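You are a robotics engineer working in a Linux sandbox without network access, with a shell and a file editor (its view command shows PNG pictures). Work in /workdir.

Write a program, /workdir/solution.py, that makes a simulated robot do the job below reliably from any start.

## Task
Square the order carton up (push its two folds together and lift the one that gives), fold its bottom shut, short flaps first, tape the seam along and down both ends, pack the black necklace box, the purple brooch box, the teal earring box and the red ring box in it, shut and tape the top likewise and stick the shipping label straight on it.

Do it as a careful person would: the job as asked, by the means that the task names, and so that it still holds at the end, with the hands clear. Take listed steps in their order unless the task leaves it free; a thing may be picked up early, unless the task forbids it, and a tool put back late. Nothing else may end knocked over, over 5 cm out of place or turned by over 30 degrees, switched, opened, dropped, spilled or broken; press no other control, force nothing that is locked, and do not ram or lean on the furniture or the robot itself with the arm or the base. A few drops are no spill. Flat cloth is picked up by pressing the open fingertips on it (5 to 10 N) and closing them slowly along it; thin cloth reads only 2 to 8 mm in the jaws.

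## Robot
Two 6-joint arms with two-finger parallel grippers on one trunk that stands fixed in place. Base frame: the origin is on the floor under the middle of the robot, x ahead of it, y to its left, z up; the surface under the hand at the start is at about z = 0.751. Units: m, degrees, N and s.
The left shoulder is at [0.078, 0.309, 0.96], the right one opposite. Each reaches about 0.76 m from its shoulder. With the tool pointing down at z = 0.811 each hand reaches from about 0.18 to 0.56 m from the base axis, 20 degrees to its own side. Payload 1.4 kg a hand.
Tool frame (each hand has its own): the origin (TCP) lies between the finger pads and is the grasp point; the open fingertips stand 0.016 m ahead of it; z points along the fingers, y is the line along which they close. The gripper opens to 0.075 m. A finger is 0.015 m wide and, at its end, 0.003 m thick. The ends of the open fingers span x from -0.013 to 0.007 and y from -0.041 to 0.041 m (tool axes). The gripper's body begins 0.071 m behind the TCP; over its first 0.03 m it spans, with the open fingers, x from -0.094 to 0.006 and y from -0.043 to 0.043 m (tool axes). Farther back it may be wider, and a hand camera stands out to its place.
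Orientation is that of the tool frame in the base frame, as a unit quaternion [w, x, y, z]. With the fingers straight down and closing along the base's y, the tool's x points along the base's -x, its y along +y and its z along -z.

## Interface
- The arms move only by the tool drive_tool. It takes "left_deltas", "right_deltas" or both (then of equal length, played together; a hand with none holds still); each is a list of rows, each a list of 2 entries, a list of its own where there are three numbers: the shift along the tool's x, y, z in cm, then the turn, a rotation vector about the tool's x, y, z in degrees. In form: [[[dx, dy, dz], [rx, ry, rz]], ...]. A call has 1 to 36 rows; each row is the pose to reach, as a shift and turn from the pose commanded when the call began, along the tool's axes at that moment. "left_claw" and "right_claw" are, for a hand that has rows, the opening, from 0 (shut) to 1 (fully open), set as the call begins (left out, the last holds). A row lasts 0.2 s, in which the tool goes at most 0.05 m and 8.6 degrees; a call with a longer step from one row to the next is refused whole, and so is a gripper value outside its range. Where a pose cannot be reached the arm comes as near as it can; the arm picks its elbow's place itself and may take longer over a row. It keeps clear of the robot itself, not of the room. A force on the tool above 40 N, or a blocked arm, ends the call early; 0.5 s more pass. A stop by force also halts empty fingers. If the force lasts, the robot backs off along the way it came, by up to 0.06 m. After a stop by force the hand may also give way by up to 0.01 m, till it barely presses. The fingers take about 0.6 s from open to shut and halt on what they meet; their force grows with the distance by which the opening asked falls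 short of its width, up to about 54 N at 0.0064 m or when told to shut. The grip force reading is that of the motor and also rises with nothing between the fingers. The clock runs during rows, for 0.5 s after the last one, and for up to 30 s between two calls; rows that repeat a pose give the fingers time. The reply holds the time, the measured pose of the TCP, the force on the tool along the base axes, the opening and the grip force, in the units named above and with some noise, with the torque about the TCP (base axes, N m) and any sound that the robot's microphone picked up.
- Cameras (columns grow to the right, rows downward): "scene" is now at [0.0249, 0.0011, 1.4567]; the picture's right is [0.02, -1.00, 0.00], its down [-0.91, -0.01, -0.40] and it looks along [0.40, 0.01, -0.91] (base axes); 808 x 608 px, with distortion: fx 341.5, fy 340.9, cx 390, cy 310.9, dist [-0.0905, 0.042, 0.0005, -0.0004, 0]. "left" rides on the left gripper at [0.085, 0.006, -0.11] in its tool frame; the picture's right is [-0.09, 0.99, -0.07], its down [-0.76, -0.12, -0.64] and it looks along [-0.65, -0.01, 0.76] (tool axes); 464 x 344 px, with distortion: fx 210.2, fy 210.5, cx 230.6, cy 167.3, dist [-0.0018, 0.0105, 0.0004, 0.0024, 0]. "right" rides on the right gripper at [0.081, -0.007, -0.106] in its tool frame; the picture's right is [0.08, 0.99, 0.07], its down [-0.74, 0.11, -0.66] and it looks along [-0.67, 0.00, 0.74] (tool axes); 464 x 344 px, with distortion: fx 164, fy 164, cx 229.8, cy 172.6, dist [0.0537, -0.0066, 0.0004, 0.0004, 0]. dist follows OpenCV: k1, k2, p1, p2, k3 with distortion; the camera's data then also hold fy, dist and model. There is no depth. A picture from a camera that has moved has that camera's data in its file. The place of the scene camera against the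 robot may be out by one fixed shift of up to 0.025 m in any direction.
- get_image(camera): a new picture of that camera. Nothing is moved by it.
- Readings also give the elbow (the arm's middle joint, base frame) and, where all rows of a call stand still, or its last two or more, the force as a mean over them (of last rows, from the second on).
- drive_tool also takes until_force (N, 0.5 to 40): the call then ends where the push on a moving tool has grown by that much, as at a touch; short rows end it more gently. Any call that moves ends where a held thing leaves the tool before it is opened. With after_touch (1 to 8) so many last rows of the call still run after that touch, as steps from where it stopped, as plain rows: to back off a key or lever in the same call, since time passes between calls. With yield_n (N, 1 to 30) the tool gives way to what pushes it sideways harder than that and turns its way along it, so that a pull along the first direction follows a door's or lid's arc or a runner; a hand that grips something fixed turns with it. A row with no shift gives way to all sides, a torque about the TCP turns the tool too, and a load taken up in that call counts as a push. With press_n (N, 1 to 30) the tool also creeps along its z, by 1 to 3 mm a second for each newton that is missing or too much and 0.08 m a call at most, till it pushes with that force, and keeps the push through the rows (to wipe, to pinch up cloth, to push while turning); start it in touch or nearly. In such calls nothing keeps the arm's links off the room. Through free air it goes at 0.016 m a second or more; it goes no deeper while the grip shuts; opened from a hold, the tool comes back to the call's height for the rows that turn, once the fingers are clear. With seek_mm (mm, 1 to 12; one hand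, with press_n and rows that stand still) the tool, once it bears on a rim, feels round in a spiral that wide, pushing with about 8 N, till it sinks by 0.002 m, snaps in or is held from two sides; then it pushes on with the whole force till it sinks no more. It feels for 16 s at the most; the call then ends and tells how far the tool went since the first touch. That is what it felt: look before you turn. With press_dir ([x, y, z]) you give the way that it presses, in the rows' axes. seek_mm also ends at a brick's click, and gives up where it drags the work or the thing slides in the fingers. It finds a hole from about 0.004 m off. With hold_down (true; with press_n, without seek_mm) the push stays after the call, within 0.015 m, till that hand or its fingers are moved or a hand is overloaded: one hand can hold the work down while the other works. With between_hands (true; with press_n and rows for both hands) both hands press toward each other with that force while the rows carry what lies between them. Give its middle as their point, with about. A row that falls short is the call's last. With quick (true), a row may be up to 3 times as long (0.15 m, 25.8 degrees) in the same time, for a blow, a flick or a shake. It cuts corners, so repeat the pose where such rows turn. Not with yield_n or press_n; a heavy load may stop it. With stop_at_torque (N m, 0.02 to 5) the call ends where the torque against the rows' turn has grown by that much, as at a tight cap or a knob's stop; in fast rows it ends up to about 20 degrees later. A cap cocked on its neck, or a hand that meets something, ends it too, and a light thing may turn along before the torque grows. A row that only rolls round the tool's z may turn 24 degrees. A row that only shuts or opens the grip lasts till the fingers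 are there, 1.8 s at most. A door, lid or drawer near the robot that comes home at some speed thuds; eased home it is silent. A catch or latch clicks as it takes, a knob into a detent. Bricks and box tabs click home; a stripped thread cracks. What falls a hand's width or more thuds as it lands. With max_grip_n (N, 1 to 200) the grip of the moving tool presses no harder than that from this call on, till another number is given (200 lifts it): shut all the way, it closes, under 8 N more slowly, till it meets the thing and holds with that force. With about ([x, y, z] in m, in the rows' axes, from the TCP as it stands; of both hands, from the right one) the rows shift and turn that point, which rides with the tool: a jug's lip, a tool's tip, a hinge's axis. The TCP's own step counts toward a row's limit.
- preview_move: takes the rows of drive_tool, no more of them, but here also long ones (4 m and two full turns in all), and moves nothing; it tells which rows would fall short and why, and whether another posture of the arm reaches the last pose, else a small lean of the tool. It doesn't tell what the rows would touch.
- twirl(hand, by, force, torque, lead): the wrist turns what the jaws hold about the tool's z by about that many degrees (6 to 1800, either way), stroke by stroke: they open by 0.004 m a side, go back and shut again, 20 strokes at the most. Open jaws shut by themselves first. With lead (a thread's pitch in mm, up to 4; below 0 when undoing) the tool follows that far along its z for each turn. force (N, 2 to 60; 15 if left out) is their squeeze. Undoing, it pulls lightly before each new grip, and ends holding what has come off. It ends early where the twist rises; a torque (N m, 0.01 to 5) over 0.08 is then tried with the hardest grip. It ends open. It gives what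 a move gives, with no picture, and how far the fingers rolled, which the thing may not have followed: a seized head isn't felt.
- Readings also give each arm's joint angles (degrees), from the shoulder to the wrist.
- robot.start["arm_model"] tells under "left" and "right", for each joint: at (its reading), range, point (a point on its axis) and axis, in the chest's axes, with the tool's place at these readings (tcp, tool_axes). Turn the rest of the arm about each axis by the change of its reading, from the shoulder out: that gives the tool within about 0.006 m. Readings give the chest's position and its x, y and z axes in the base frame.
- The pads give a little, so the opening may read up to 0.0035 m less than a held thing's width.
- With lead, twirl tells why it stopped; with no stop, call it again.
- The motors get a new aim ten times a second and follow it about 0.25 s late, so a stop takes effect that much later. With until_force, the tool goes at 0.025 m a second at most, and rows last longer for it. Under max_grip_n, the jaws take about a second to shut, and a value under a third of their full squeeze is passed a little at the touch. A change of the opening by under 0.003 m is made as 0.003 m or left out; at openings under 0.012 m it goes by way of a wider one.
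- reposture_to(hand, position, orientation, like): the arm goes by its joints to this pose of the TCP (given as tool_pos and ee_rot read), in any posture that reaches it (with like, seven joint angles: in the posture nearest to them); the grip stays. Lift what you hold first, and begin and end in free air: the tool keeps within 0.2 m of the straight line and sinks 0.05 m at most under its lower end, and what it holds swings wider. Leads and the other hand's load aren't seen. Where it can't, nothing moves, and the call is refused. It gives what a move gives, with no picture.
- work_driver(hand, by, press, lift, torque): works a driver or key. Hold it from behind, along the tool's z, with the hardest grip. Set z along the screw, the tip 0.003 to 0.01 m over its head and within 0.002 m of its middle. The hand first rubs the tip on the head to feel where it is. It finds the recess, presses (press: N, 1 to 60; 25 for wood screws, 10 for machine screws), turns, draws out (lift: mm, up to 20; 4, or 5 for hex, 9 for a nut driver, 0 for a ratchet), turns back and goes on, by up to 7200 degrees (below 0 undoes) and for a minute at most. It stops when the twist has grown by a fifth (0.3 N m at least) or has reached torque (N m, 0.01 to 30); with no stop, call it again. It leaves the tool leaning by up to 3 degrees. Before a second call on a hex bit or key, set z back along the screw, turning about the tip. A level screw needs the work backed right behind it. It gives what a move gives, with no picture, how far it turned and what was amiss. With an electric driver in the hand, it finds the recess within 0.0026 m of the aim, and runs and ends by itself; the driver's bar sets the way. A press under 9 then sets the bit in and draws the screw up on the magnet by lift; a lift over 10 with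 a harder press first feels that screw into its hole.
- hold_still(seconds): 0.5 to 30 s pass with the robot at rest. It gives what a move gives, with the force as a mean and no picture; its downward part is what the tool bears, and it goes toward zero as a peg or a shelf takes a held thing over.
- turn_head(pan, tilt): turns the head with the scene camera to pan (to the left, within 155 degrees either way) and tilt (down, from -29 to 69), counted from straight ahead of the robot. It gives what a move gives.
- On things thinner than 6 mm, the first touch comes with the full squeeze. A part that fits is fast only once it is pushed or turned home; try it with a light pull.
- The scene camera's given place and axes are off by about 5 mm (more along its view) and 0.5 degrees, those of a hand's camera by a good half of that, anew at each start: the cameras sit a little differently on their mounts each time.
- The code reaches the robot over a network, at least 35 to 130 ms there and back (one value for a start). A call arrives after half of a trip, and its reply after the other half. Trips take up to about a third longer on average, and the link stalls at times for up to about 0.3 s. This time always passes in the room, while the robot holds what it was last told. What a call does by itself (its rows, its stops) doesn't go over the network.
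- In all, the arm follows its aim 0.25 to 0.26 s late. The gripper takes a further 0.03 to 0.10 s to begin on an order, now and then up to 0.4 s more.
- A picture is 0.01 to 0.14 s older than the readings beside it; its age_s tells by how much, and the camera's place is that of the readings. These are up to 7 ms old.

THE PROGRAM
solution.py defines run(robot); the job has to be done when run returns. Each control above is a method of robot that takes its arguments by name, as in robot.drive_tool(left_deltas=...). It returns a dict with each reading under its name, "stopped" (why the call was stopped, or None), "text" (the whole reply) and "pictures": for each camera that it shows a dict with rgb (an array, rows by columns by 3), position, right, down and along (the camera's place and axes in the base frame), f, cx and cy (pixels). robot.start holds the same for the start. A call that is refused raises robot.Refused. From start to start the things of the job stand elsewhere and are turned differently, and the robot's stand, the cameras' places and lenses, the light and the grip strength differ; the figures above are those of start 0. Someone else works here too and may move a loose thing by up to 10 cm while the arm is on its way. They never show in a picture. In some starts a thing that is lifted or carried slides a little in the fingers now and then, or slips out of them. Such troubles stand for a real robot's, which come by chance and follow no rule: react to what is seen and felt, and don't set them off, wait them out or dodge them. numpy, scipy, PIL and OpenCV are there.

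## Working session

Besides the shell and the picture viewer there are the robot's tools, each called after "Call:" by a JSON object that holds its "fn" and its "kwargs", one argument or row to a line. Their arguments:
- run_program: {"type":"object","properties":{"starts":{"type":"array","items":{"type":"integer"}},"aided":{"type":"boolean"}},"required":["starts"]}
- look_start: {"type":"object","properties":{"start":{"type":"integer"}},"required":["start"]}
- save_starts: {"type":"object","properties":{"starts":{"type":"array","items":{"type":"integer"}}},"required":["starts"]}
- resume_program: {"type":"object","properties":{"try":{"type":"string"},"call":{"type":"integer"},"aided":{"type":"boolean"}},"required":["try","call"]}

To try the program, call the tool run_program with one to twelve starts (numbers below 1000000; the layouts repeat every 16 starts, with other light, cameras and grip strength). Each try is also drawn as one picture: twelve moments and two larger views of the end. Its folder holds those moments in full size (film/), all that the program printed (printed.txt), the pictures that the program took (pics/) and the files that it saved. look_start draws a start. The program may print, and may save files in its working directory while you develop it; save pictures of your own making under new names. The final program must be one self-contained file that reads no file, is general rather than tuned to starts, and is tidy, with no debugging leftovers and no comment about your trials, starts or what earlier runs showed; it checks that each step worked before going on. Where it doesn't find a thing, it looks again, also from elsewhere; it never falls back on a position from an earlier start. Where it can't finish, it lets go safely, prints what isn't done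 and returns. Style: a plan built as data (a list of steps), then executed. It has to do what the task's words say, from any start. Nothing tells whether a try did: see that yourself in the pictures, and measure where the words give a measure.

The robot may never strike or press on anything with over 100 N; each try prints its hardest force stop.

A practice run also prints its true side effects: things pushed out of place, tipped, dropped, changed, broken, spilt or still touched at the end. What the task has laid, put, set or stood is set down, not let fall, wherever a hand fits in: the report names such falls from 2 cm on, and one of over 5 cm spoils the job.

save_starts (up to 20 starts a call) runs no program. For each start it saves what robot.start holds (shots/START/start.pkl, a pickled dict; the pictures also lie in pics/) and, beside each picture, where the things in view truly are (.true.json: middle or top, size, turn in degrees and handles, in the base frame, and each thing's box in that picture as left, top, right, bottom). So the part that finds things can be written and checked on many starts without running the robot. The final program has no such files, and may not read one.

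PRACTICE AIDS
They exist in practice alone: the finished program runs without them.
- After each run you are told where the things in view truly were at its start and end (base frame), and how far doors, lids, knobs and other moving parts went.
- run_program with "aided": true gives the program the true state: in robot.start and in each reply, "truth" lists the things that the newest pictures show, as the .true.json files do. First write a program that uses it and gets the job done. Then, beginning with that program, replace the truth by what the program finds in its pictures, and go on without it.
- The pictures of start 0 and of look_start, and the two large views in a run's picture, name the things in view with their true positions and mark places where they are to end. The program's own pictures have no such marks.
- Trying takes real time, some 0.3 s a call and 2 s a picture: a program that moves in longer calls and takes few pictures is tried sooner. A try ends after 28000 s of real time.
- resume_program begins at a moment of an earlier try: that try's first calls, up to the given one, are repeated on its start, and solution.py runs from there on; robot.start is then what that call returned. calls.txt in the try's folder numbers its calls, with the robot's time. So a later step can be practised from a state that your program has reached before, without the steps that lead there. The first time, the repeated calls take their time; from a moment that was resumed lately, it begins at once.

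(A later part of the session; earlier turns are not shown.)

```bash
cd /workdir && ./lg 63/11 "2 0" 40 170 | grep "C\[\|carton\|by"; echo; ./lg 63/5 "2 1" 90 170 | grep "C\[\|carton\|by\|tune\|>>"
```

```text
>> 2 0 stand_carton_up
#67 t=96 l[336 -169 834] e[-2 2 -5] f[-1 2 1] g24.5 C[0.486,-0.121,0.755] y-113 t0 lw=28
#68 t=97 l[336 -165 856] e[0 3 -6] f[0 0 0] g12.5 C[0.485,-0.122,0.765] y-112 t5 kbf=-1 lw=30
#69 t=98 l[334 -165 878] e[-2 1 -5] f[0 0 0] g1.9 C[0.491,-0.112,0.807] y-120 t21 ftf=1.7 kbf=-3.4 lw=29
#70 t=102 l[470 -188 1014] e[-2 2 -10] f[-1 1 1] g1.9 C[0.35,-0.191,0.883] y-43 t87 ftf=1.4 kbf=-1.2 lw=36
#71 t=103 l[472 -189 999] e[1 1 16] f[3 -3 -2] g1.9 C[0.35,-0.195,0.874] y-43 t91 ftf=1.5 kbf=1.1 lw=35
#72 t=104 l[472 -189 993] e[0 1 9] f[1 -1 -1] g30.0 C[0.351,-0.197,0.874] y-42 t90 kbf=1
 carton [ 0.42 -0.205 0.871] -42.5 up 1.00 35.099999999999994 [ 0. -0.2 1. 0.4] [ 1.5 1.3 -0.3 -0.2]
>> 2 1 square_carton
#78 t=120 l[332 -135 980] e[-1 -4 4] f[1 -1 -1] g39.8 r[495 -272 976] e[2 5 -1] f[1 0 -1] g40.1 C[0.347,-0.201,0.874] y-42 t88
#79 t=120 l[332 -133 978] e[-1 -2 2] f[1 -1 -1] g1.9 r[495 -273 976] e[3 4 -1] f[1 0 -1] g2.2 C[0.35,-0.196,0.874] y-39 t90 lw=32
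#80 t=126 l[468 -147 980] e[3 1 4] f[0 -1 -2] g1.9 r[396 -350 976] e[-2 1 0] f[1 -1 0] g2.2 C[0.374,-0.224,0.877] y-111 t90 fbf=-1 kbf=-1.4 lbf=-1.3 lw=91 rbf=1
#81 t=127 l[465 -147 973] e[-1 1 -3] f[-1 0 0] g24.0 r[398 -352 976] e[0 -2 0] f[0 0 1] g24.0 C[0.367,-0.22,0.874] y-106 t90 lw=85 rbf=0
 carton [ 0.433 -0.245 0.871] -105.8 up 1.00 85.1 [-0.8 0. -1.4 -1.3] [-1. 1.3 0.4 -0.1]
>> 2 2 place_carton
 by left 0 1 [68.625 -0.006 1.116] 0.0
#88 t=142 l[363 -211 976] e[-1 2 -2] f[0 0 0] g1.9 C[0.363,-0.219,0.874] y-106 t90 ftf=0 lw=80
#89 t=146 l[355 -235 977] e[-1 0 -2] f[0 0 1] g1.9 C[0.361,-0.241,0.875] y-49 t90 fbf=0 lw=79
#90 t=147 l[355 -235 976] e[-1 0 -3] f[0 0 1] g25.0 C[0.361,-0.242,0.874] y-49 t90
 carton [ 0.421 -0.204 0.871] -48.7 up 1.00 78.9 [-0.2 0. -1.4 -1.3] [-0.1 1.3 0.4 -0.1]
TROUBLE check_square the carton is not square [2124, 146] check(abs(job.carton.skew - 89) < 6, "the carton is not square")

>> 2 1 square_carton
 tune square_carton [55 34 0.37 -0.214 -150 65 43 0.394 -0.228 -99 48 17 0.011 -0] 2.3 0:arms13
#84 t=128 l[334 -143 982] e[-2 -3 2] f[1 0 -1] g40.0 r[478 -286 979] e[-1 0 0] f[0 0 0] g40.0 C[0.331,-0.21,0.877] y-43 t89
#85 t=129 l[334 -143 982] e[-2 -2 2] f[1 0 -1] g2.2 r[477 -286 978] e[-1 -1 -1] f[0 0 0] g2.2 C[0.332,-0.21,0.877] y-42 t90 ktf=0 lw=38
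#86 t=134 l[419 -127 986] e[-3 -3 7] f[0 1 1] g2.2 r[396 -338 988] e[19 -5 8] f[-2 1 -2] g2.2 C[0.322,-0.219,0.896] y-93 t98 kbf=-1.4 lw=83 rbf=-1.5 rtf=1
#87 t=136 l[420 -126 985] e[-2 -2 6] f[0 1 2] g24.1 r[382 -335 981] e[6 -3 2] f[-1 0 -1] g24.1 C[0.293,-0.212,0.877] y-93 t90 kbf=-1.3 lw=80 rbf=-1.3
 carton [ 0.362 -0.227 0.875] -92.4 up 1.00 80.2 [ 0.3 -1.3 -1.3 -0.2] [1.6 0.9 0.7 0.1]
 tune square_carton [56 31 0.381 -0.18 -153 64 38 0.358 -0.242 -105 61 10 0.003 -0.013] 0.8
#96 t=158 l[389 -143 981] e[0 -3 2] f[0 0 0] g2.2 r[336 -347 985] e[18 -5 6] f[-2 1 -3] g2.2 C[0.292,-0.226,0.889] y-100 t95 kbf=-1.5 lbf=1 lw=84 rbf=-1.2
#97 t=160 l[390 -143 982] e[1 -3 3] f[-1 0 0] g24.1 r[323 -344 983] e[5 -2 4] f[0 0 -3] g24.1 C[0.282,-0.225,0.877] y-99 t90 kbf=-1.3 lw=83 rbf=-1
 carton [ 0.35 -0.245 0.875] -98.7 up 1.00 82.6 [ 0.3 -1. -1.3 0.8] [1.4 0.9 1.3 0.1]
#105 t=177 l[361 -140 980] e[-2 -2 1] f[1 0 -1] g2.2 r[342 -353 979] e[-1 0 -1] f[0 0 0] g2.2 C[0.282,-0.226,0.877] y-99 t90 lbf=0 lw=82 rbf=0
#106 t=183 l[428 -152 984] e[1 -8 5] f[0 1 0] g2.2 r[441 -364 996] e[8 -6 16] f[2 0 -3] g2.2 C[0.381,-0.261,0.881] y-90 t80 kbf=-1.4 lbf=1.6 lw=88 rbf=-2.1
#107 t=184 l[427 -150 982] e[0 -6 3] f[0 1 0] g24.1 r[436 -362 986] e[3 -4 7] f[1 0 -2] g24.1 C[0.383,-0.254,0.877] y-87 t90 kbf=-1.3 lbf=3.5 lw=87 rbf=-1.3
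 carton [ 0.453 -0.253 0.874] -86.7 up 1.00 87.0 [ 0.3 -1.3 -1.3 3.5] [1.4 0.9 1.3 0.1]
>> 2 2 place_carton
 by left 0 1 [65. 0. 1.1] 0.0
#114 t=199 l[377 -255 983] e[-3 -1 1] f[0 1 0] g2.2 C[0.379,-0.254,0.877] y-87 t89
#115 t=202 l[366 -293 982] e[-2 1 1] f[1 -1 0] g2.2 C[0.368,-0.292,0.877] y-59 t90 fbf=-1 ftf=1.3 lw=85
 carton [ 0.431 -0.259 0.874] -59.2 up 1.00 85.2 [-1. -1.3 -1.3 3.5] [1.3 0.9 1.3 0.1]
>> 2 3 check_square
>> 3 0 place_carton
>> 3 1 fold_short_flaps
#122 t=218 l[368 -151 979] e[0 1 -2] f[0 0 0] g0.0 r[448 -377 988] e[0 1 1] f[0 0 0] g0.0 C[0.367,-0.29,0.877] y-59 t90 lw=84 rbf=0
#123 t=222 l[375 -176 870] e[-13 21 -30] f[0 0 -1] g0.0 r[448 -336 908] e[10 -10 4] f[0 -1 -3] g0.0 C[0.376,-0.272,0.877] y-3 t90 fbf=-2.7 ftf=0 kbf=-1.4 lbf=4 lw=22 rbf=
#124 t=222 l[385 -197 898] e[-6 7 -12] f[0 0 1] g0.0 r[438 -325 910] e[2 -3 -1] f[0 1 0] g0.0 C[0.371,-0.286,0.877] y9 t90 fbf=-1.8 kbf=0 lbf=2.9 lw=17 rbf=1
#125 t=224 l[361 -139 1013] e[1 0 0] f[-1 1 1] g0.0 r[454 -390 1019] e[-1 1 0] f[0 0 1] g0.0 C[0.382,-0.314,0.877] y27 t90 fbf=-1 kbf=1 ktf=1 lbf=3.4 lw=48
 carton [ 0.397 -0.242 0.874] 26.9 up 1.00 48.0 [-1. 0.6 0.9 3.4] [-0.2 0.9 0.6 0.1]
TROUBLE fold_short_flaps a short flap has not stayed down [1699, 146] check(see_carton(job, flaps=True).flaps[0, 1::2].min() > 52, "a short flap has not stayed
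>> end
```

```bash
cd /workdir; grep -l "short" dev/exp*.py | tr '\n' ' '; grep -l "lbf=[1-9][0-9]" runs/0[0-5]*/log.txt | head -4
```

```text
dev/exp17.py dev/exp19.py dev/exp33.py dev/exp37.py runs/023_start3/log.txt
runs/024_start3/log.txt
runs/025_start3/log.txt
runs/026_start3/log.txt
```

```bash
cd /workdir && sed -n '/def short/,$p' dev/exp17.py | cut -c1-260; grep -A8 "^#8[0-1] " runs/023_start3/log.txt | cut -c1-200 | head -12; grep -h "lbf=[1-9][0-9]" runs/025_start3/log.txt | cut -c1-200 | head -8
```

```text
def short_flaps(g, room, c):
    def at(a, r=0.055, out=0):
        P = {}
        for h, i in (('left', 3), ('right', 1)):
            d = c.side(1)[1]; run, face = c.flap(i, 0, a); n = c.side(i)[2]
            R = turn(cross(Z, n), np.interp(a, [90, 140], [14, 3])) @ turn(cross(d, Z), np.interp(a, [0, 140], [20, 12])) @ frame(-Z, x=-d)
            P[h] = c.hinge(i) + r * run + (0.003 + out) * face - 0.012 * d - R @ TIP, R
        return P
    def sweep(angles):
        ps = [at(a) for a in angles]; g.line({h: [p[h] for p in ps] for h in HANDS}, step=0.02)
    g.line({h: [at(0, 0.09, 0.015)[h], at(0, 0.055, 0.015)[h]] for h in HANDS})
    for a in (30, 60, 90): sweep(np.linspace(a - 30, a, 4))
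    g.look('scene')
    sweep(np.linspace(90, 10, 6)); sweep(np.linspace(10, 115, 8)); sweep(np.linspace(115, 30, 6)); sweep(np.linspace(30, 145, 10)); g.look('scene'); sweep(np.linspace(145, 50, 8))
def run(robot):
    g, ex = restore(robot, 20, 63); z0 = ex['z0']; g.look('scene')
    room = true_room(g, z0); c = true_carton(g); room.things['carton'] = c.blocks()
    set_walls(g, room, c, 145, [0.39, -0.18], -90)
    g.look('scene'); checkpoint(g, 'square', z0=z0)
    c = true_carton(g)
    if abs(c.skew - 90) < 15: short_flaps(g, room, c)
    bye(g)
#80 t=100 l[357 -93 952] e[1 15 2] f[-5 11 -1] g22.0 r[354 -247 950] e[1 -12 -1] f[0 -4 3] g22.0  lbf=58 lw=87 rbf=60
#81 t=101 l[358 -107 934] e[2 10 10] f[-1 6 6] g22.2 r[356 -236 932] e[2 -9 8] f[-1 -5 9] g22.2  C[0.304,-0.165,0.865] y-93 t90 fbf=-1.1 ftf=0 kbf=-1.5 lbf=80 rbf=82
PIC 082s 
#83 t=103 l[357 -69 973] e[0 0 -2] f[6 -8 4] g22.0 r[350 -274 973] e[0 1 -2] f[4 1 1] g22.0  C[0.303,-0.165,0.865] y-92 t90 lbf=40 lw=86 rbf=41
#84 t=105 l[360 -114 914] e[4 0 13] f[1 1 4] g22.0 r[356 -230 906] e[2 -1 5] f[0 -1 4] g22.0  C[0.304,-0.166,0.865] y-93 t90 fbf=-1.5 ftf=-1 lbf=111 lw=87 rbf=120
#85 t=107 l[357 -88 969] e[0 -1 -1] f[4 -6 2] g22.0 r[352 -256 969] e[1 1 -1] f[1 1 -1] g22.0  C[0.303,-0.166,0.865] y-93 t90 ftf=0 lbf=57 rbf=61
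#86 t=109 l[359 -109 888] e[1 -11 10] f[0 -2 4] g22.0 r[356 -238 882] e[2 7 4] f[-3 1 4] g22.0  C[0.304,-0.167,0.865] y-93 t90 lbf=142 rbf=147
PIC 087s ktf=1.4
#88 t=112 l[355 -103 957] e[-1 -1 -1] f[5 -7 2] g22.0 r[354 -242 958] e[1 0 0] f[3 1 -1] g22.0  C[0.302,-0.165,0.865] y-93 t90 fbf=-1.4 ktf=1.1 lbf=74 rbf=77
#87 t=110 l[359 -109 893] e[0 -6 -1] f[0 1 2] g0.0 r[357 -235 894] e[0 5 1] f[0 -1 1] g0.0  C[0.304,-0.167,0.865] y-92 t90 fbf=-1.5 kbf=-1.5 ktf=1.4 lbf=128 ltf=-1 lw=87 rbf=124 rtf=1
#88 t=112 l[362 -85 880] e[1 8 -2] f[0 2 -2] g0.0 r[357 -255 882] e[1 -5 0] f[0 -3 -2] g0.0  C[0.303,-0.167,0.865] y-92 t90 ktf=1 lbf=161 rbf=151
#89 t=113 l[362 -75 876] e[0 10 -1] f[0 3 -2] g0.0 r[355 -266 876] e[-1 -8 -1] f[0 -3 -2] g0.0  C[0.302,-0.162,0.865] y-93 t90 ftf=1 lbf=172 lw=85 rbf=171
#92 t=116 l[359 -97 879] e[-2 -4 -3] f[0 0 0] g0.0 r[358 -248 883] e[2 3 1] f[0 -1 0] g0.0  C[0.302,-0.161,0.865] y-93 t90 fbf=-1 lbf=147 rbf=147
#93 t=118 l[358 -105 941] e[-1 0 0] f[0 0 1] g0.0 r[357 -239 939] e[0 -1 -2] f[-1 0 2] g0.0  C[0.302,-0.162,0.865] y-94 t90 lbf=112 lw=87 rbf=112
#99 t=126 l[446 -167 972] e[0 0 1] f[0 0 0] g2.0  C[0.299,-0.161,0.865] y-94 t90 kbf=1 lbf=109 rbf=109
#100 t=130 l[494 -113 970] e[-1 1 -1] f[1 -1 -1] g2.0  C[0.414,-0.237,0.866] y-35 t90 lbf=105 rbf=105
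#108 t=140 l[493 -106 881] e[23 42 -41] f[-3 -6 -4] g0.0 r[423 -210 928] e[-8 -11 1] f[5 5 -14] g0.0  C[0.414,-0.237,0.865] y-35 t90 fbf=91 ftf=1.1 kbf=1.3 ktf=1 lbf=103 rbf=103
```

```bash
cd /workdir && wc -l dev/*.py && cat dev/erect.py
```

```text
    48 dev/ba.py
    35 dev/ba2.py
   128 dev/calib.py
   113 dev/cam.py
   175 dev/dbg.py
    65 dev/drive.py
    32 dev/dry.py
   291 dev/erect.py
    54 dev/exp1.py
    24 dev/exp10.py
    44 dev/exp11.py
    24 dev/exp12.py
    16 dev/exp13.py
    53 dev/exp14.py
    39 dev/exp15.py
    38 dev/exp16.py
    49 dev/exp17.py
    49 dev/exp18.py
    61 dev/exp19.py
    32 dev/exp2.py
    19 dev/exp20.py
    37 dev/exp21.py
    25 dev/exp22.py
    25 dev/exp23.py
    23 dev/exp24.py
     9 dev/exp25.py
    29 dev/exp26.py
    19 dev/exp27.py
    38 dev/exp28.py
    19 dev/exp29.py
    27 dev/exp3.py
    43 dev/exp30.py
    84 dev/exp31.py
    92 dev/exp32.py
    82 dev/exp33.py
    52 dev/exp34.py
    46 dev/exp35.py
    48 dev/exp36.py
    10 dev/exp37.py
    13 dev/exp38.py
    25 dev/exp39.py
    36 dev/exp4.py
    22 dev/exp40.py
    27 dev/exp41.py
     6 dev/exp42.py
    35 dev/exp5.py
    34 dev/exp6.py
    35 dev/exp7.py
    26 dev/exp8.py
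    17 dev/exp9.py
   174 dev/flaps.py
    93 dev/job.py
   137 dev/kin.py
    69 dev/label.py
    56 dev/lib.py
    52 dev/main.py
    17 dev/mont.py
   125 dev/pack.py
    50 dev/prim.py
    48 dev/ref.py
   268 dev/rig.py
   314 dev/room.py
    56 dev/sight_gun.py
     9 dev/sol.py
   122 dev/tape.py
    28 dev/tcal.py
    45 dev/truesight.py
  4036 total


# ---------------------------------------------------------------- squaring the carton up and turning it over

FLAT, FLAT_GYRATION = (LENGTH + WIDTH, DEPTH + 2 * FLAP), 0.1
OPENING = [0, 20, 12, 0.02, 56, 22, 7, -0.055], [0.01, 12, 12, 0.02, 8, 6, 7, 0.012]
OPENED, AJAR, SHEARED, FLAP_GAP = 87.0, 30.0, 147.0, 0.042


def opening_hands(c, x, angle, off=0.0, up=0.0):
    """The left fingers lean away from their fold and stop the lower layer; the right ones overhang theirs and lift the upper."""
    u, v = c.R[:, 0], -c.R[:, 2]
    R = turn(v, -np.interp(angle, [50, 90], [19, 37])) @ leaning(v, x[1])
    S = turn(v, 3 - max(0, angle - 40) * 0.35) @ leaning(v, x[2])
    foot = c.corners()[0] + x[0] * v + (up - CARD) * Z + (np.interp(angle, [50, 85], [0, abs(x[3])]) - 0.007) * u
    edge = foot + (LENGTH + 0.001) * u + turn(v, -angle) @ u * WIDTH - np.interp(angle, [0, 10, 20, 45], [-0.001, 0, 0.004, 0.012]) * Z
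    return {"left": (foot - off * u - R @ [0.007 * np.tanh(x[1] / 5), -0.003, TIP[2]], R),
            "right": (edge + off * u - S @ [0.007 * np.tanh(x[2] / 5), 0.003, TIP[2]], S)}


def flap_grasp(c, x, gap=0.0, off=0.0):
    """The left hand's pose with its lower finger under the edge of the back wall's bottom flap."""
    way, tilt, pitch, aside = np.minimum(x, [66, 32, 22, 0])
    R = c.R @ turn(X, -pitch) @ frame(turn(Y, -way) @ -Z, x=-X) @ turn(X, tilt)
    bite = 0.02 / math.cos(math.radians(way))
    return c.hinge(2) + c.R @ [max(aside, -0.07), 0, FLAP + off] - R @ [0.007, -gap / 2, TIP[2] - bite], R


def opening_cost(job, c, x, want=0.012):
    """How awkward it is to open a flat carton and then take hold of it."""
    room, blocks = job.room, job.room.blocks(["carton", "table"])
    opened = c.sheared(AJAR)
    return (sum(room.squeeze(opening_hands(c, x, *key), 0, blocks, want) for key in ((0, 0.008), (AJAR, 0.01), (60,), (OPENED,)))
            + sum(room.squeeze({"left": flap_grasp(opened, x[4:], FLAP_GAP, off)}, FLAP_GAP, blocks, want) for off in (0, 0.03))
            + 100 * max(0, abs(x[0]) - 0.03, abs(x[3]) - 0.06) + max(0, max(x[1:3]) - 35) / 3)


def opening_plan(job):
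    return tune(partial(opening_cost, job, job.carton), *OPENING, 5, 15)


def pushed(place, push):
    """Where the flat carton (x, y, yaw) gets to, and with it the fingertip that pushes it, and the way of the push.

    A push is: the edge, how far aside from its middle, and how far.
    """
    edge, aside, far = push.T
    first, bend = np.radians(place[..., 2] + 90 * edge), -aside * far / FLAT_GYRATION ** 2
    middle, way = place[..., 0] + 1j * place[..., 1] + far * np.exp(1j * (first + bend / 2)), np.exp(1j * (first + bend))
    finger = middle + way * (1j * aside - np.where(edge % 2, FLAT[1], FLAT[0]) / 2)
    return [np.stack([v.real, v.imag, last], -1) for v, last in ((middle, place[..., 2] + np.degrees(bend)), (finger, 0 * far), (way, 0 * far))]


def gulf(a, b):
    """How far apart two places (x, y, yaw) of the carton are."""
    return np.linalg.norm((a - b) * [1, 1, 0.003], axis=-1)


def opening_place(job):
    """A place near the flat carton at which it can be opened."""
    c = job.carton

    def cost(place, x, want):
        return opening_cost(job, c.moved(*place), x, want) + 2 * job.crowding(c.moved(*place)) + 12 * gulf(place, c.place)

    place, _ = tune(lambda x: cost(x, OPENING[0], 0.025), [0.435, -0.25, -97], [0.025, 0.06, 11], 5, 30)
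    return tune(lambda x: cost(x[:3], x[3:], 0.022), [*place, *OPENING[0]], [0.012, 0.012, 6, *OPENING[1]], 8, 20)[0][:3]


def first_pushes(job, goal):
    """The pushes with which the shortest ways of the flat carton to a goal begin."""
    pushes = np.array([(edge, aside, stroke / (1 + (aside / FLAT_GYRATION) ** 2))
                       for edge, aside, stroke in product(range(4), np.linspace(-0.1, 0.1, 9), (0.018, 0.03, 0.045, 0.07, 0.1))])
    rim = np.array([(edge, aside * FLAT[1 - edge % 2] / 2, 0) for edge, aside in product(range(4), np.linspace(-1, 1, 7)[1:])])

    def space(points):
        return job.room.space(points + job.room.level * Z, "carton")

    places, spent, first, best = np.array([job.carton.place]), np.zeros(1), None, np.full(len(pushes), np.inf)
    for _ in range(4):
        before, push = places.repeat(len(pushes), 0), np.tile(pushes, (len(places), 1))
        first = np.arange(len(pushes)) if first is None else first.repeat(len(pushes))
        (_, start, way), (places, end, _) = pushed(before, push * LEVEL), pushed(before, push)
        outlines = [pushed(p[:, None], np.tile(rim.T[..., None], len(p)).transpose(1, 2, 0))[1] for p in (places, (before + places) / 2)]
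        faults = [0.012 - space(outline).min(1) for outline in outlines] + [0.022 - space(start - 0.015 * way), 0.36 - places[:, 0]]
        faults += [limit for p in (start - 0.015 * way, end) for limit in (0.245 - p[:, 0], p[:, 0] - 0.64)]
        spent = spent.repeat(len(pushes)) + 0.005 + 0.08 * gulf(places, before) + 4 * np.maximum(faults, 0).sum(0)
        score = spent + gulf(places, goal)
        np.minimum.at(best, first, score)
        order = score.argsort()
        keep = order[np.sort(np.unique(np.round(places[order] / [0.015, 0.015, 6]), axis=0, return_index=True)[1])[:40]]
        places, spent, first = places[keep], spent[keep], first[keep]
    return pushes[best.argsort()], np.sort(best)


def place_flat_carton(job):
    """Push the flat carton by its edges till both hands have room at its folds."""
    room, goal = job.room, None
    for _ in range(10):
        c, blocks = job.carton, room.blocks(["carton", "table"])
        awkward = opening_plan(job)[1] if c.skew < 20 else 0
        if awkward < 1.2:
            return
        if goal is None:
            goal = opening_place(job)
            log('   goal', c.place, goal)
        pushes, scores = first_pushes(job, goal)
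        if scores[0] > gulf(goal, c.place) and awkward < 6 or gulf(goal, c.place) < 0.01:
            return

        def finger(push, x, s, off=0.0, up=0.0):
            _, point, way = pushed(c.place, push * [1, 1, s])
            R = turn(Y, -x[0]) @ turn(X, x[1]) @ turn(Z, x[2]) @ DOWN
            return touch(point - off * way, way, R)[0] * LEVEL + touch((room.level + 0.001 + up) * Z, -Z, R)[0] * Z, R

        plans, keys = [], ((0, 0.012, 0.04), (0, 0.012), (0.5,), (1, 0.008))
        for push, score in zip(pushes, scores):
            if len(plans) == 12 or any(plan[0] < score + 0.005 for plan in plans):
                break
            hand = "left" if pushed(c.place, push)[1][1] > -0.02 else "right"
            x, cost = tune(lambda x: sum(room.squeeze({hand: finger(push, x, *key)}, 0, blocks, 0.015) for key in keys),
                           [10, 0, 0], [12, 8, 35], 4, 12)
            plans.append((score + cost / 100, hand, push, x))
        _, hand, push, x = min(plans, key=lambda plan: plan[0])
        log('   push', hand, push, x, len(plans), '->', pushed(c.place, push)[0])
        job.go(hand, finger(push, x, 0, 0.012, 0.04), 0)
        job.move({hand: [finger(push, x, 0, 0.012)] + [finger(push, x, s) for s in np.linspace(0, 1, 5)]}, step=0.01)
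        job.move({hand: [finger(push, x, 1, 0.008), finger(push, x, 1, 0.008, 0.04)]})
        job.expect(c.moved(*pushed(c.place, push)[0]))
        job.park(hand)
        see_carton(job)
    raise Trouble("the flat carton does not get to a free place")


def open_carton(job):
    """Push the two folds together and lift the one that gives."""
    c = job.carton
    if c.skew > 20:
        return
    x, _ = opening_plan(job)
    u, start, hard = c.R[:, 0], max(0, c.skew - 3), 14 + 3 * job.tries
    amiss = dict.fromkeys(HANDS, NONE)

    def hands(*state):
        return {h: (p + amiss[h], R) for h, (p, R) in opening_hands(c, x, *state).items()}

    def lift(angles, step, stop, down, push, **options):
        job.move([hands(a) for a in angles], step=step, push={"left": stop * u - down * Z, "right": push}, **options)

    job.go("left", hands(start, 0.005, 0.05)["left"], 0)
    job.go("right", hands(start, 0.013, 0.05)["right"], 0)
    check(np.linalg.norm(see_carton(job).p - c.p) < 0.008, "the carton has been moved")
    job.move({"left": hands(start, 0.003, 0.012)["left"], "right": hands(start, 0.013, 0.015)["right"]}, step=0.015)
    job.move({"left": hands(start)["left"], "right": hands(start, 0.013)["right"]}, step=0.005, push={"left": -6 * Z})
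    lift([start], 0.005, 0, 6, NONE, rest=1)
    lift([start], 0.005, 5, 6, -7 * u, rest=4)
    amiss.update({h: np.clip((arm.pose[0] - arm.aim[0]) @ u * 0.7, -0.01, 0.01) * u for h, arm in job.arm.items()})
    lift([start + 4.7], 0.002, hard, 6, -(hard + 3) * u)
    lift([start + 9.5], 0.003, hard, 6, -(hard + 3) * u)
    lift([start + 15, start + 20], 0.006, 7, 3, -8 * u)
    lift(np.linspace(start + 25, 40, 4), 0.013, 4, 0, -4 * u - Z)
    amiss["left"] += 0.008 * Z
    lift([45, 50], 0.006, 3, 1, -3.5 * u - Z)
    lift(np.linspace(55, OPENED, 7), 0.013, 2, 0, -2 * u - Z)
    lift(np.linspace(OPENED, AJAR, 12), 0.008, 0, 0, NONE)
    job.move([hands(AJAR, 0.01), hands(AJAR, 0.01, 0.04)])
    job.expect(c.sheared(AJAR))
    job.park()
    check(see_carton(job).skew > 20, "the carton has not opened")


def stand_carton_up(job):
    """Take the opened carton by its upper bottom flap and stand it on its top flaps."""
    room, c = job.room, job.carton
    if c.R[2, 2] > 0.9:
        return

    def poses(x):
        end = Carton([x[4], x[5], room.level + DEPTH / 2 + FLAP], turn(Z, x[6]), c.skew)
        shut, flush, down = flap_grasp(c, x[:4]), *(flap_grasp(m, x[:4] * [1, 0, 0, 1]) for m in (c, end))
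        load = (filled(c.blocks(), 0.3) - flush[0]) @ flush[1]

        def clear(pose, R, by):
            return raised(pose, max(0, room.level + by - pose[0][2] - (load @ R[2]).min()))

        shutting = {gap: clear(flap_grasp(c, x[:4], gap), blend(shut, flush, gap / 0.036)[1], 0) for gap in (0.024, 0.012, 0)}
        return end, shutting, [clear(pose, pose[1], 0.04) for pose in (blend(shut, down, s) for s in (0.15, 0.4, 0.7, 1))] + [down]

    def cost(x):
        end, shutting, way = poses(x)
        keys = [flap_grasp(c, x[:4], FLAP_GAP, off) for off in (0.03, 0)] + [shutting[0]] + way
        return sum(room.squeeze({"left": pose}, FLAP_GAP, blocks, 0.015) for pose in keys) + job.crowding(end)

    blocks = room.blocks(["carton"])
    x, _ = tune(cost, [*OPENING[0][4:], 0.43, -0.2, -50], [*OPENING[1][4:], 0.025, 0.03, 15], 6, 20)
    end, shutting, way = poses(x)
    job.go("left", flap_grasp(c, x[:4], FLAP_GAP, 0.03), FLAP_GAP)
    job.move({"left": flap_grasp(c, x[:4], FLAP_GAP)}, step=0.01)
    for gap, pose in shutting.items():
        job.move({"left": pose}, step=0.01, claws={"left": gap / FULL_GAP})
    job.move({"left": way[:-1]})
    job.move({"left": way[-1]}, step=0.01)
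    job.jaws("left", 0.03)
    job.move({"left": backed(way[-2], 0.01)})
    job.expect(end)
    job.park()
    check(see_carton(job).R[2, 2] > 0.9, "the carton does not stand")


def square_carton(job):
    """Each hand takes a short flap, and they shear the walls so far past square that they spring back to it."""
    room, far = job.room, SHEARED
    for _ in range(4):
        c = job.carton
        if abs(c.skew - 89) < 6:
            return

        def state(x, s):
            keys = [[c.skew, *c.p[:2], bearing(c.R[:, 0]), *x[0:2]], [far, *x[2:7]], [90, *x[7:12]]]
            skew, *place, yaw, left, right = (np.interp(s, [0, 1, 2], values) for values in np.transpose(keys))
            return Carton([*place, c.p[2]], turn(Z, yaw), skew), {"left": (3, left, x[12]), "right": (1, right, x[13])}

        def hands(x, s, up=0.0):
            m, grips = state(x, s)
            along = m.side(1)[1]
            return {h: (m.hinge(i) + (FLAP - 0.012 + up) * Z + aside * along, leaning(along, pitch)) for h, (i, pitch, aside) in grips.items()}

        def cost(x):
            return (sum(room.squeeze(hands(x, s, up), up, blocks) for s, up in ((0, 0.045), (0.5, 0.012), (1, 0.012), (2, 0.04)))
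                    + sum(job.crowding(state(x, s)[0]) for s in (0.5, 1, 1.5, 2)))

        blocks = room.blocks(["carton"])
        x, _ = tune(cost, [30, 20, 0.42, -0.2, 20 - far, 30, 20, 0.43, -0.2, -75, 30, 20, 0, 0],
                    [15, 15, 0.02, 0.025, 15, 15, 15, 0.02, 0.02, 12, 15, 15, 0.008, 0.008], 8, 24)
        for hand in HANDS:
            job.go(hand, hands(x, 0, 0.045)[hand], 0.04)
        job.move(hands(x, 0), step=0.02)
        job.jaws(HANDS, 0)
        job.move([hands(x, s, 0.012) for s in np.r_[0:1:14j, 1.125:2:8j]] + [hands(x, 2)], step=0.02)
        job.jaws(HANDS, 0.024)
        job.move(hands(x, 2, 0.04))
        job.expect(state(x, 2)[0])
        job.park()
        skew = see_carton(job).skew
        far = np.clip(far + 90 - skew if (far > 90) == (skew < 90) else 180 - far + skew - 90, 20, 160)
    raise Trouble("the carton does not stay square")


def turn_carton_over(job):
    """Clamp the carton between two fingertips, lift it so that it swings round, and lay it on its taped end."""
    room, c = job.room, job.carton
    out, deep, end, clamp = 0.066, 0.078, LENGTH / 2 + CARD, 5.5

    def state(x, s, off=0.0):
        """From 0 to 1 the carton is lifted, till 2 carried, till 3 laid down."""
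        k = np.interp(s, [0.5, 2], [0, 1])
        K, foot = turn(Z, x[12] * k) @ c.R, np.r_[c.p[:2], room.level]
        R = K @ turn(Y, np.interp(s, [0, 0.4, 0.8, 1, 2, 3], [0, 18, 46, 100, 100, 180]))
        up = foot - out * c.R[:, 0] + np.interp(s, [0, 1], [0.17 - deep, 0.215]) * Z
        arc = turn(Y, np.interp(s, [2, 3], [-85, 0])) @ [end + out, 0, deep] - end * X
        down = [x[13], x[14], room.level + np.interp(s, [2, 2.1], [0.03, 0])] + turn(Z, x[12]) @ c.R @ arc
        axle, across, hands = up + np.interp(s, [1, 2], [0, 1]) * (down - up), K[:, 1], {}
        for hand, side, (first, last) in zip(HANDS, (1, -1), x[:12].reshape(2, 2, 3)):
            lean, pitch, roll = first + k * (last - first)
            axes = K @ turn(Y, -pitch) @ turn(X, -side * lean) @ DOWN @ turn(Z, side * roll)
            hands[hand] = touch(axle + side * across * (WIDTH / 2 + CARD + off), -side * across, axes)
        return Carton(axle + R @ [out, 0, deep - 0.05], R, c.skew, c.flaps), across, hands

    def cost(x):
        keys = [state(x, *key) for key in ((0, 0), (0, 0.02), (1, 0), (2, 0), (3, 0), (3, 0.02))]
        return sum(room.squeeze(hands, 0, blocks, snug=m.blocks()) for m, _, hands in keys) + sum(job.crowding(m) for m, _, _ in keys[2:5])

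    def carry(stages, force, **options):
        _, across, hands = zip(*(state(x, s) for s in stages))
        job.move(list(hands), step=0.02, spin=8, **options,
                 push={h: [force * (0.08 * Z - side * n) for n in across] for h, side in zip(HANDS, (1, -1))})

    blocks = room.blocks(["carton"])
    x, _ = tune(cost, [42, 50, -18, 42, 40, -18, 42, 12, -16, 42, 35, -16, 32, 0.465, -0.2], [5, 12, 3] * 4 + [10, 0.012, 0.015], 8, 20)
    for hand in HANDS:
        job.go(hand, state(x, 0, 0.02)[2][hand], 0)
    carry([0], 0)
    carry([0], clamp, rest=2)
    for a, b in pairwise([0, 0.4, 0.8, 1, 2, 2.1, 2.3, 2.5, 2.75, 3]):
        carry(np.linspace(a, b, round((b - a) / 0.05) + 1)[1:], clamp)
    carry([3], 0, rest=2)
    over, _, hands = state(x, 3, 0.025)
    job.move(hands, step=0.02)
    job.expect(Carton([*over.p[:2], room.level + DEPTH / 2 + CARD / 2], over.R @ turn(Y, 180), 90, [[0] * 4, [90] * 4]))
    job.park()
    see_carton(job)
```

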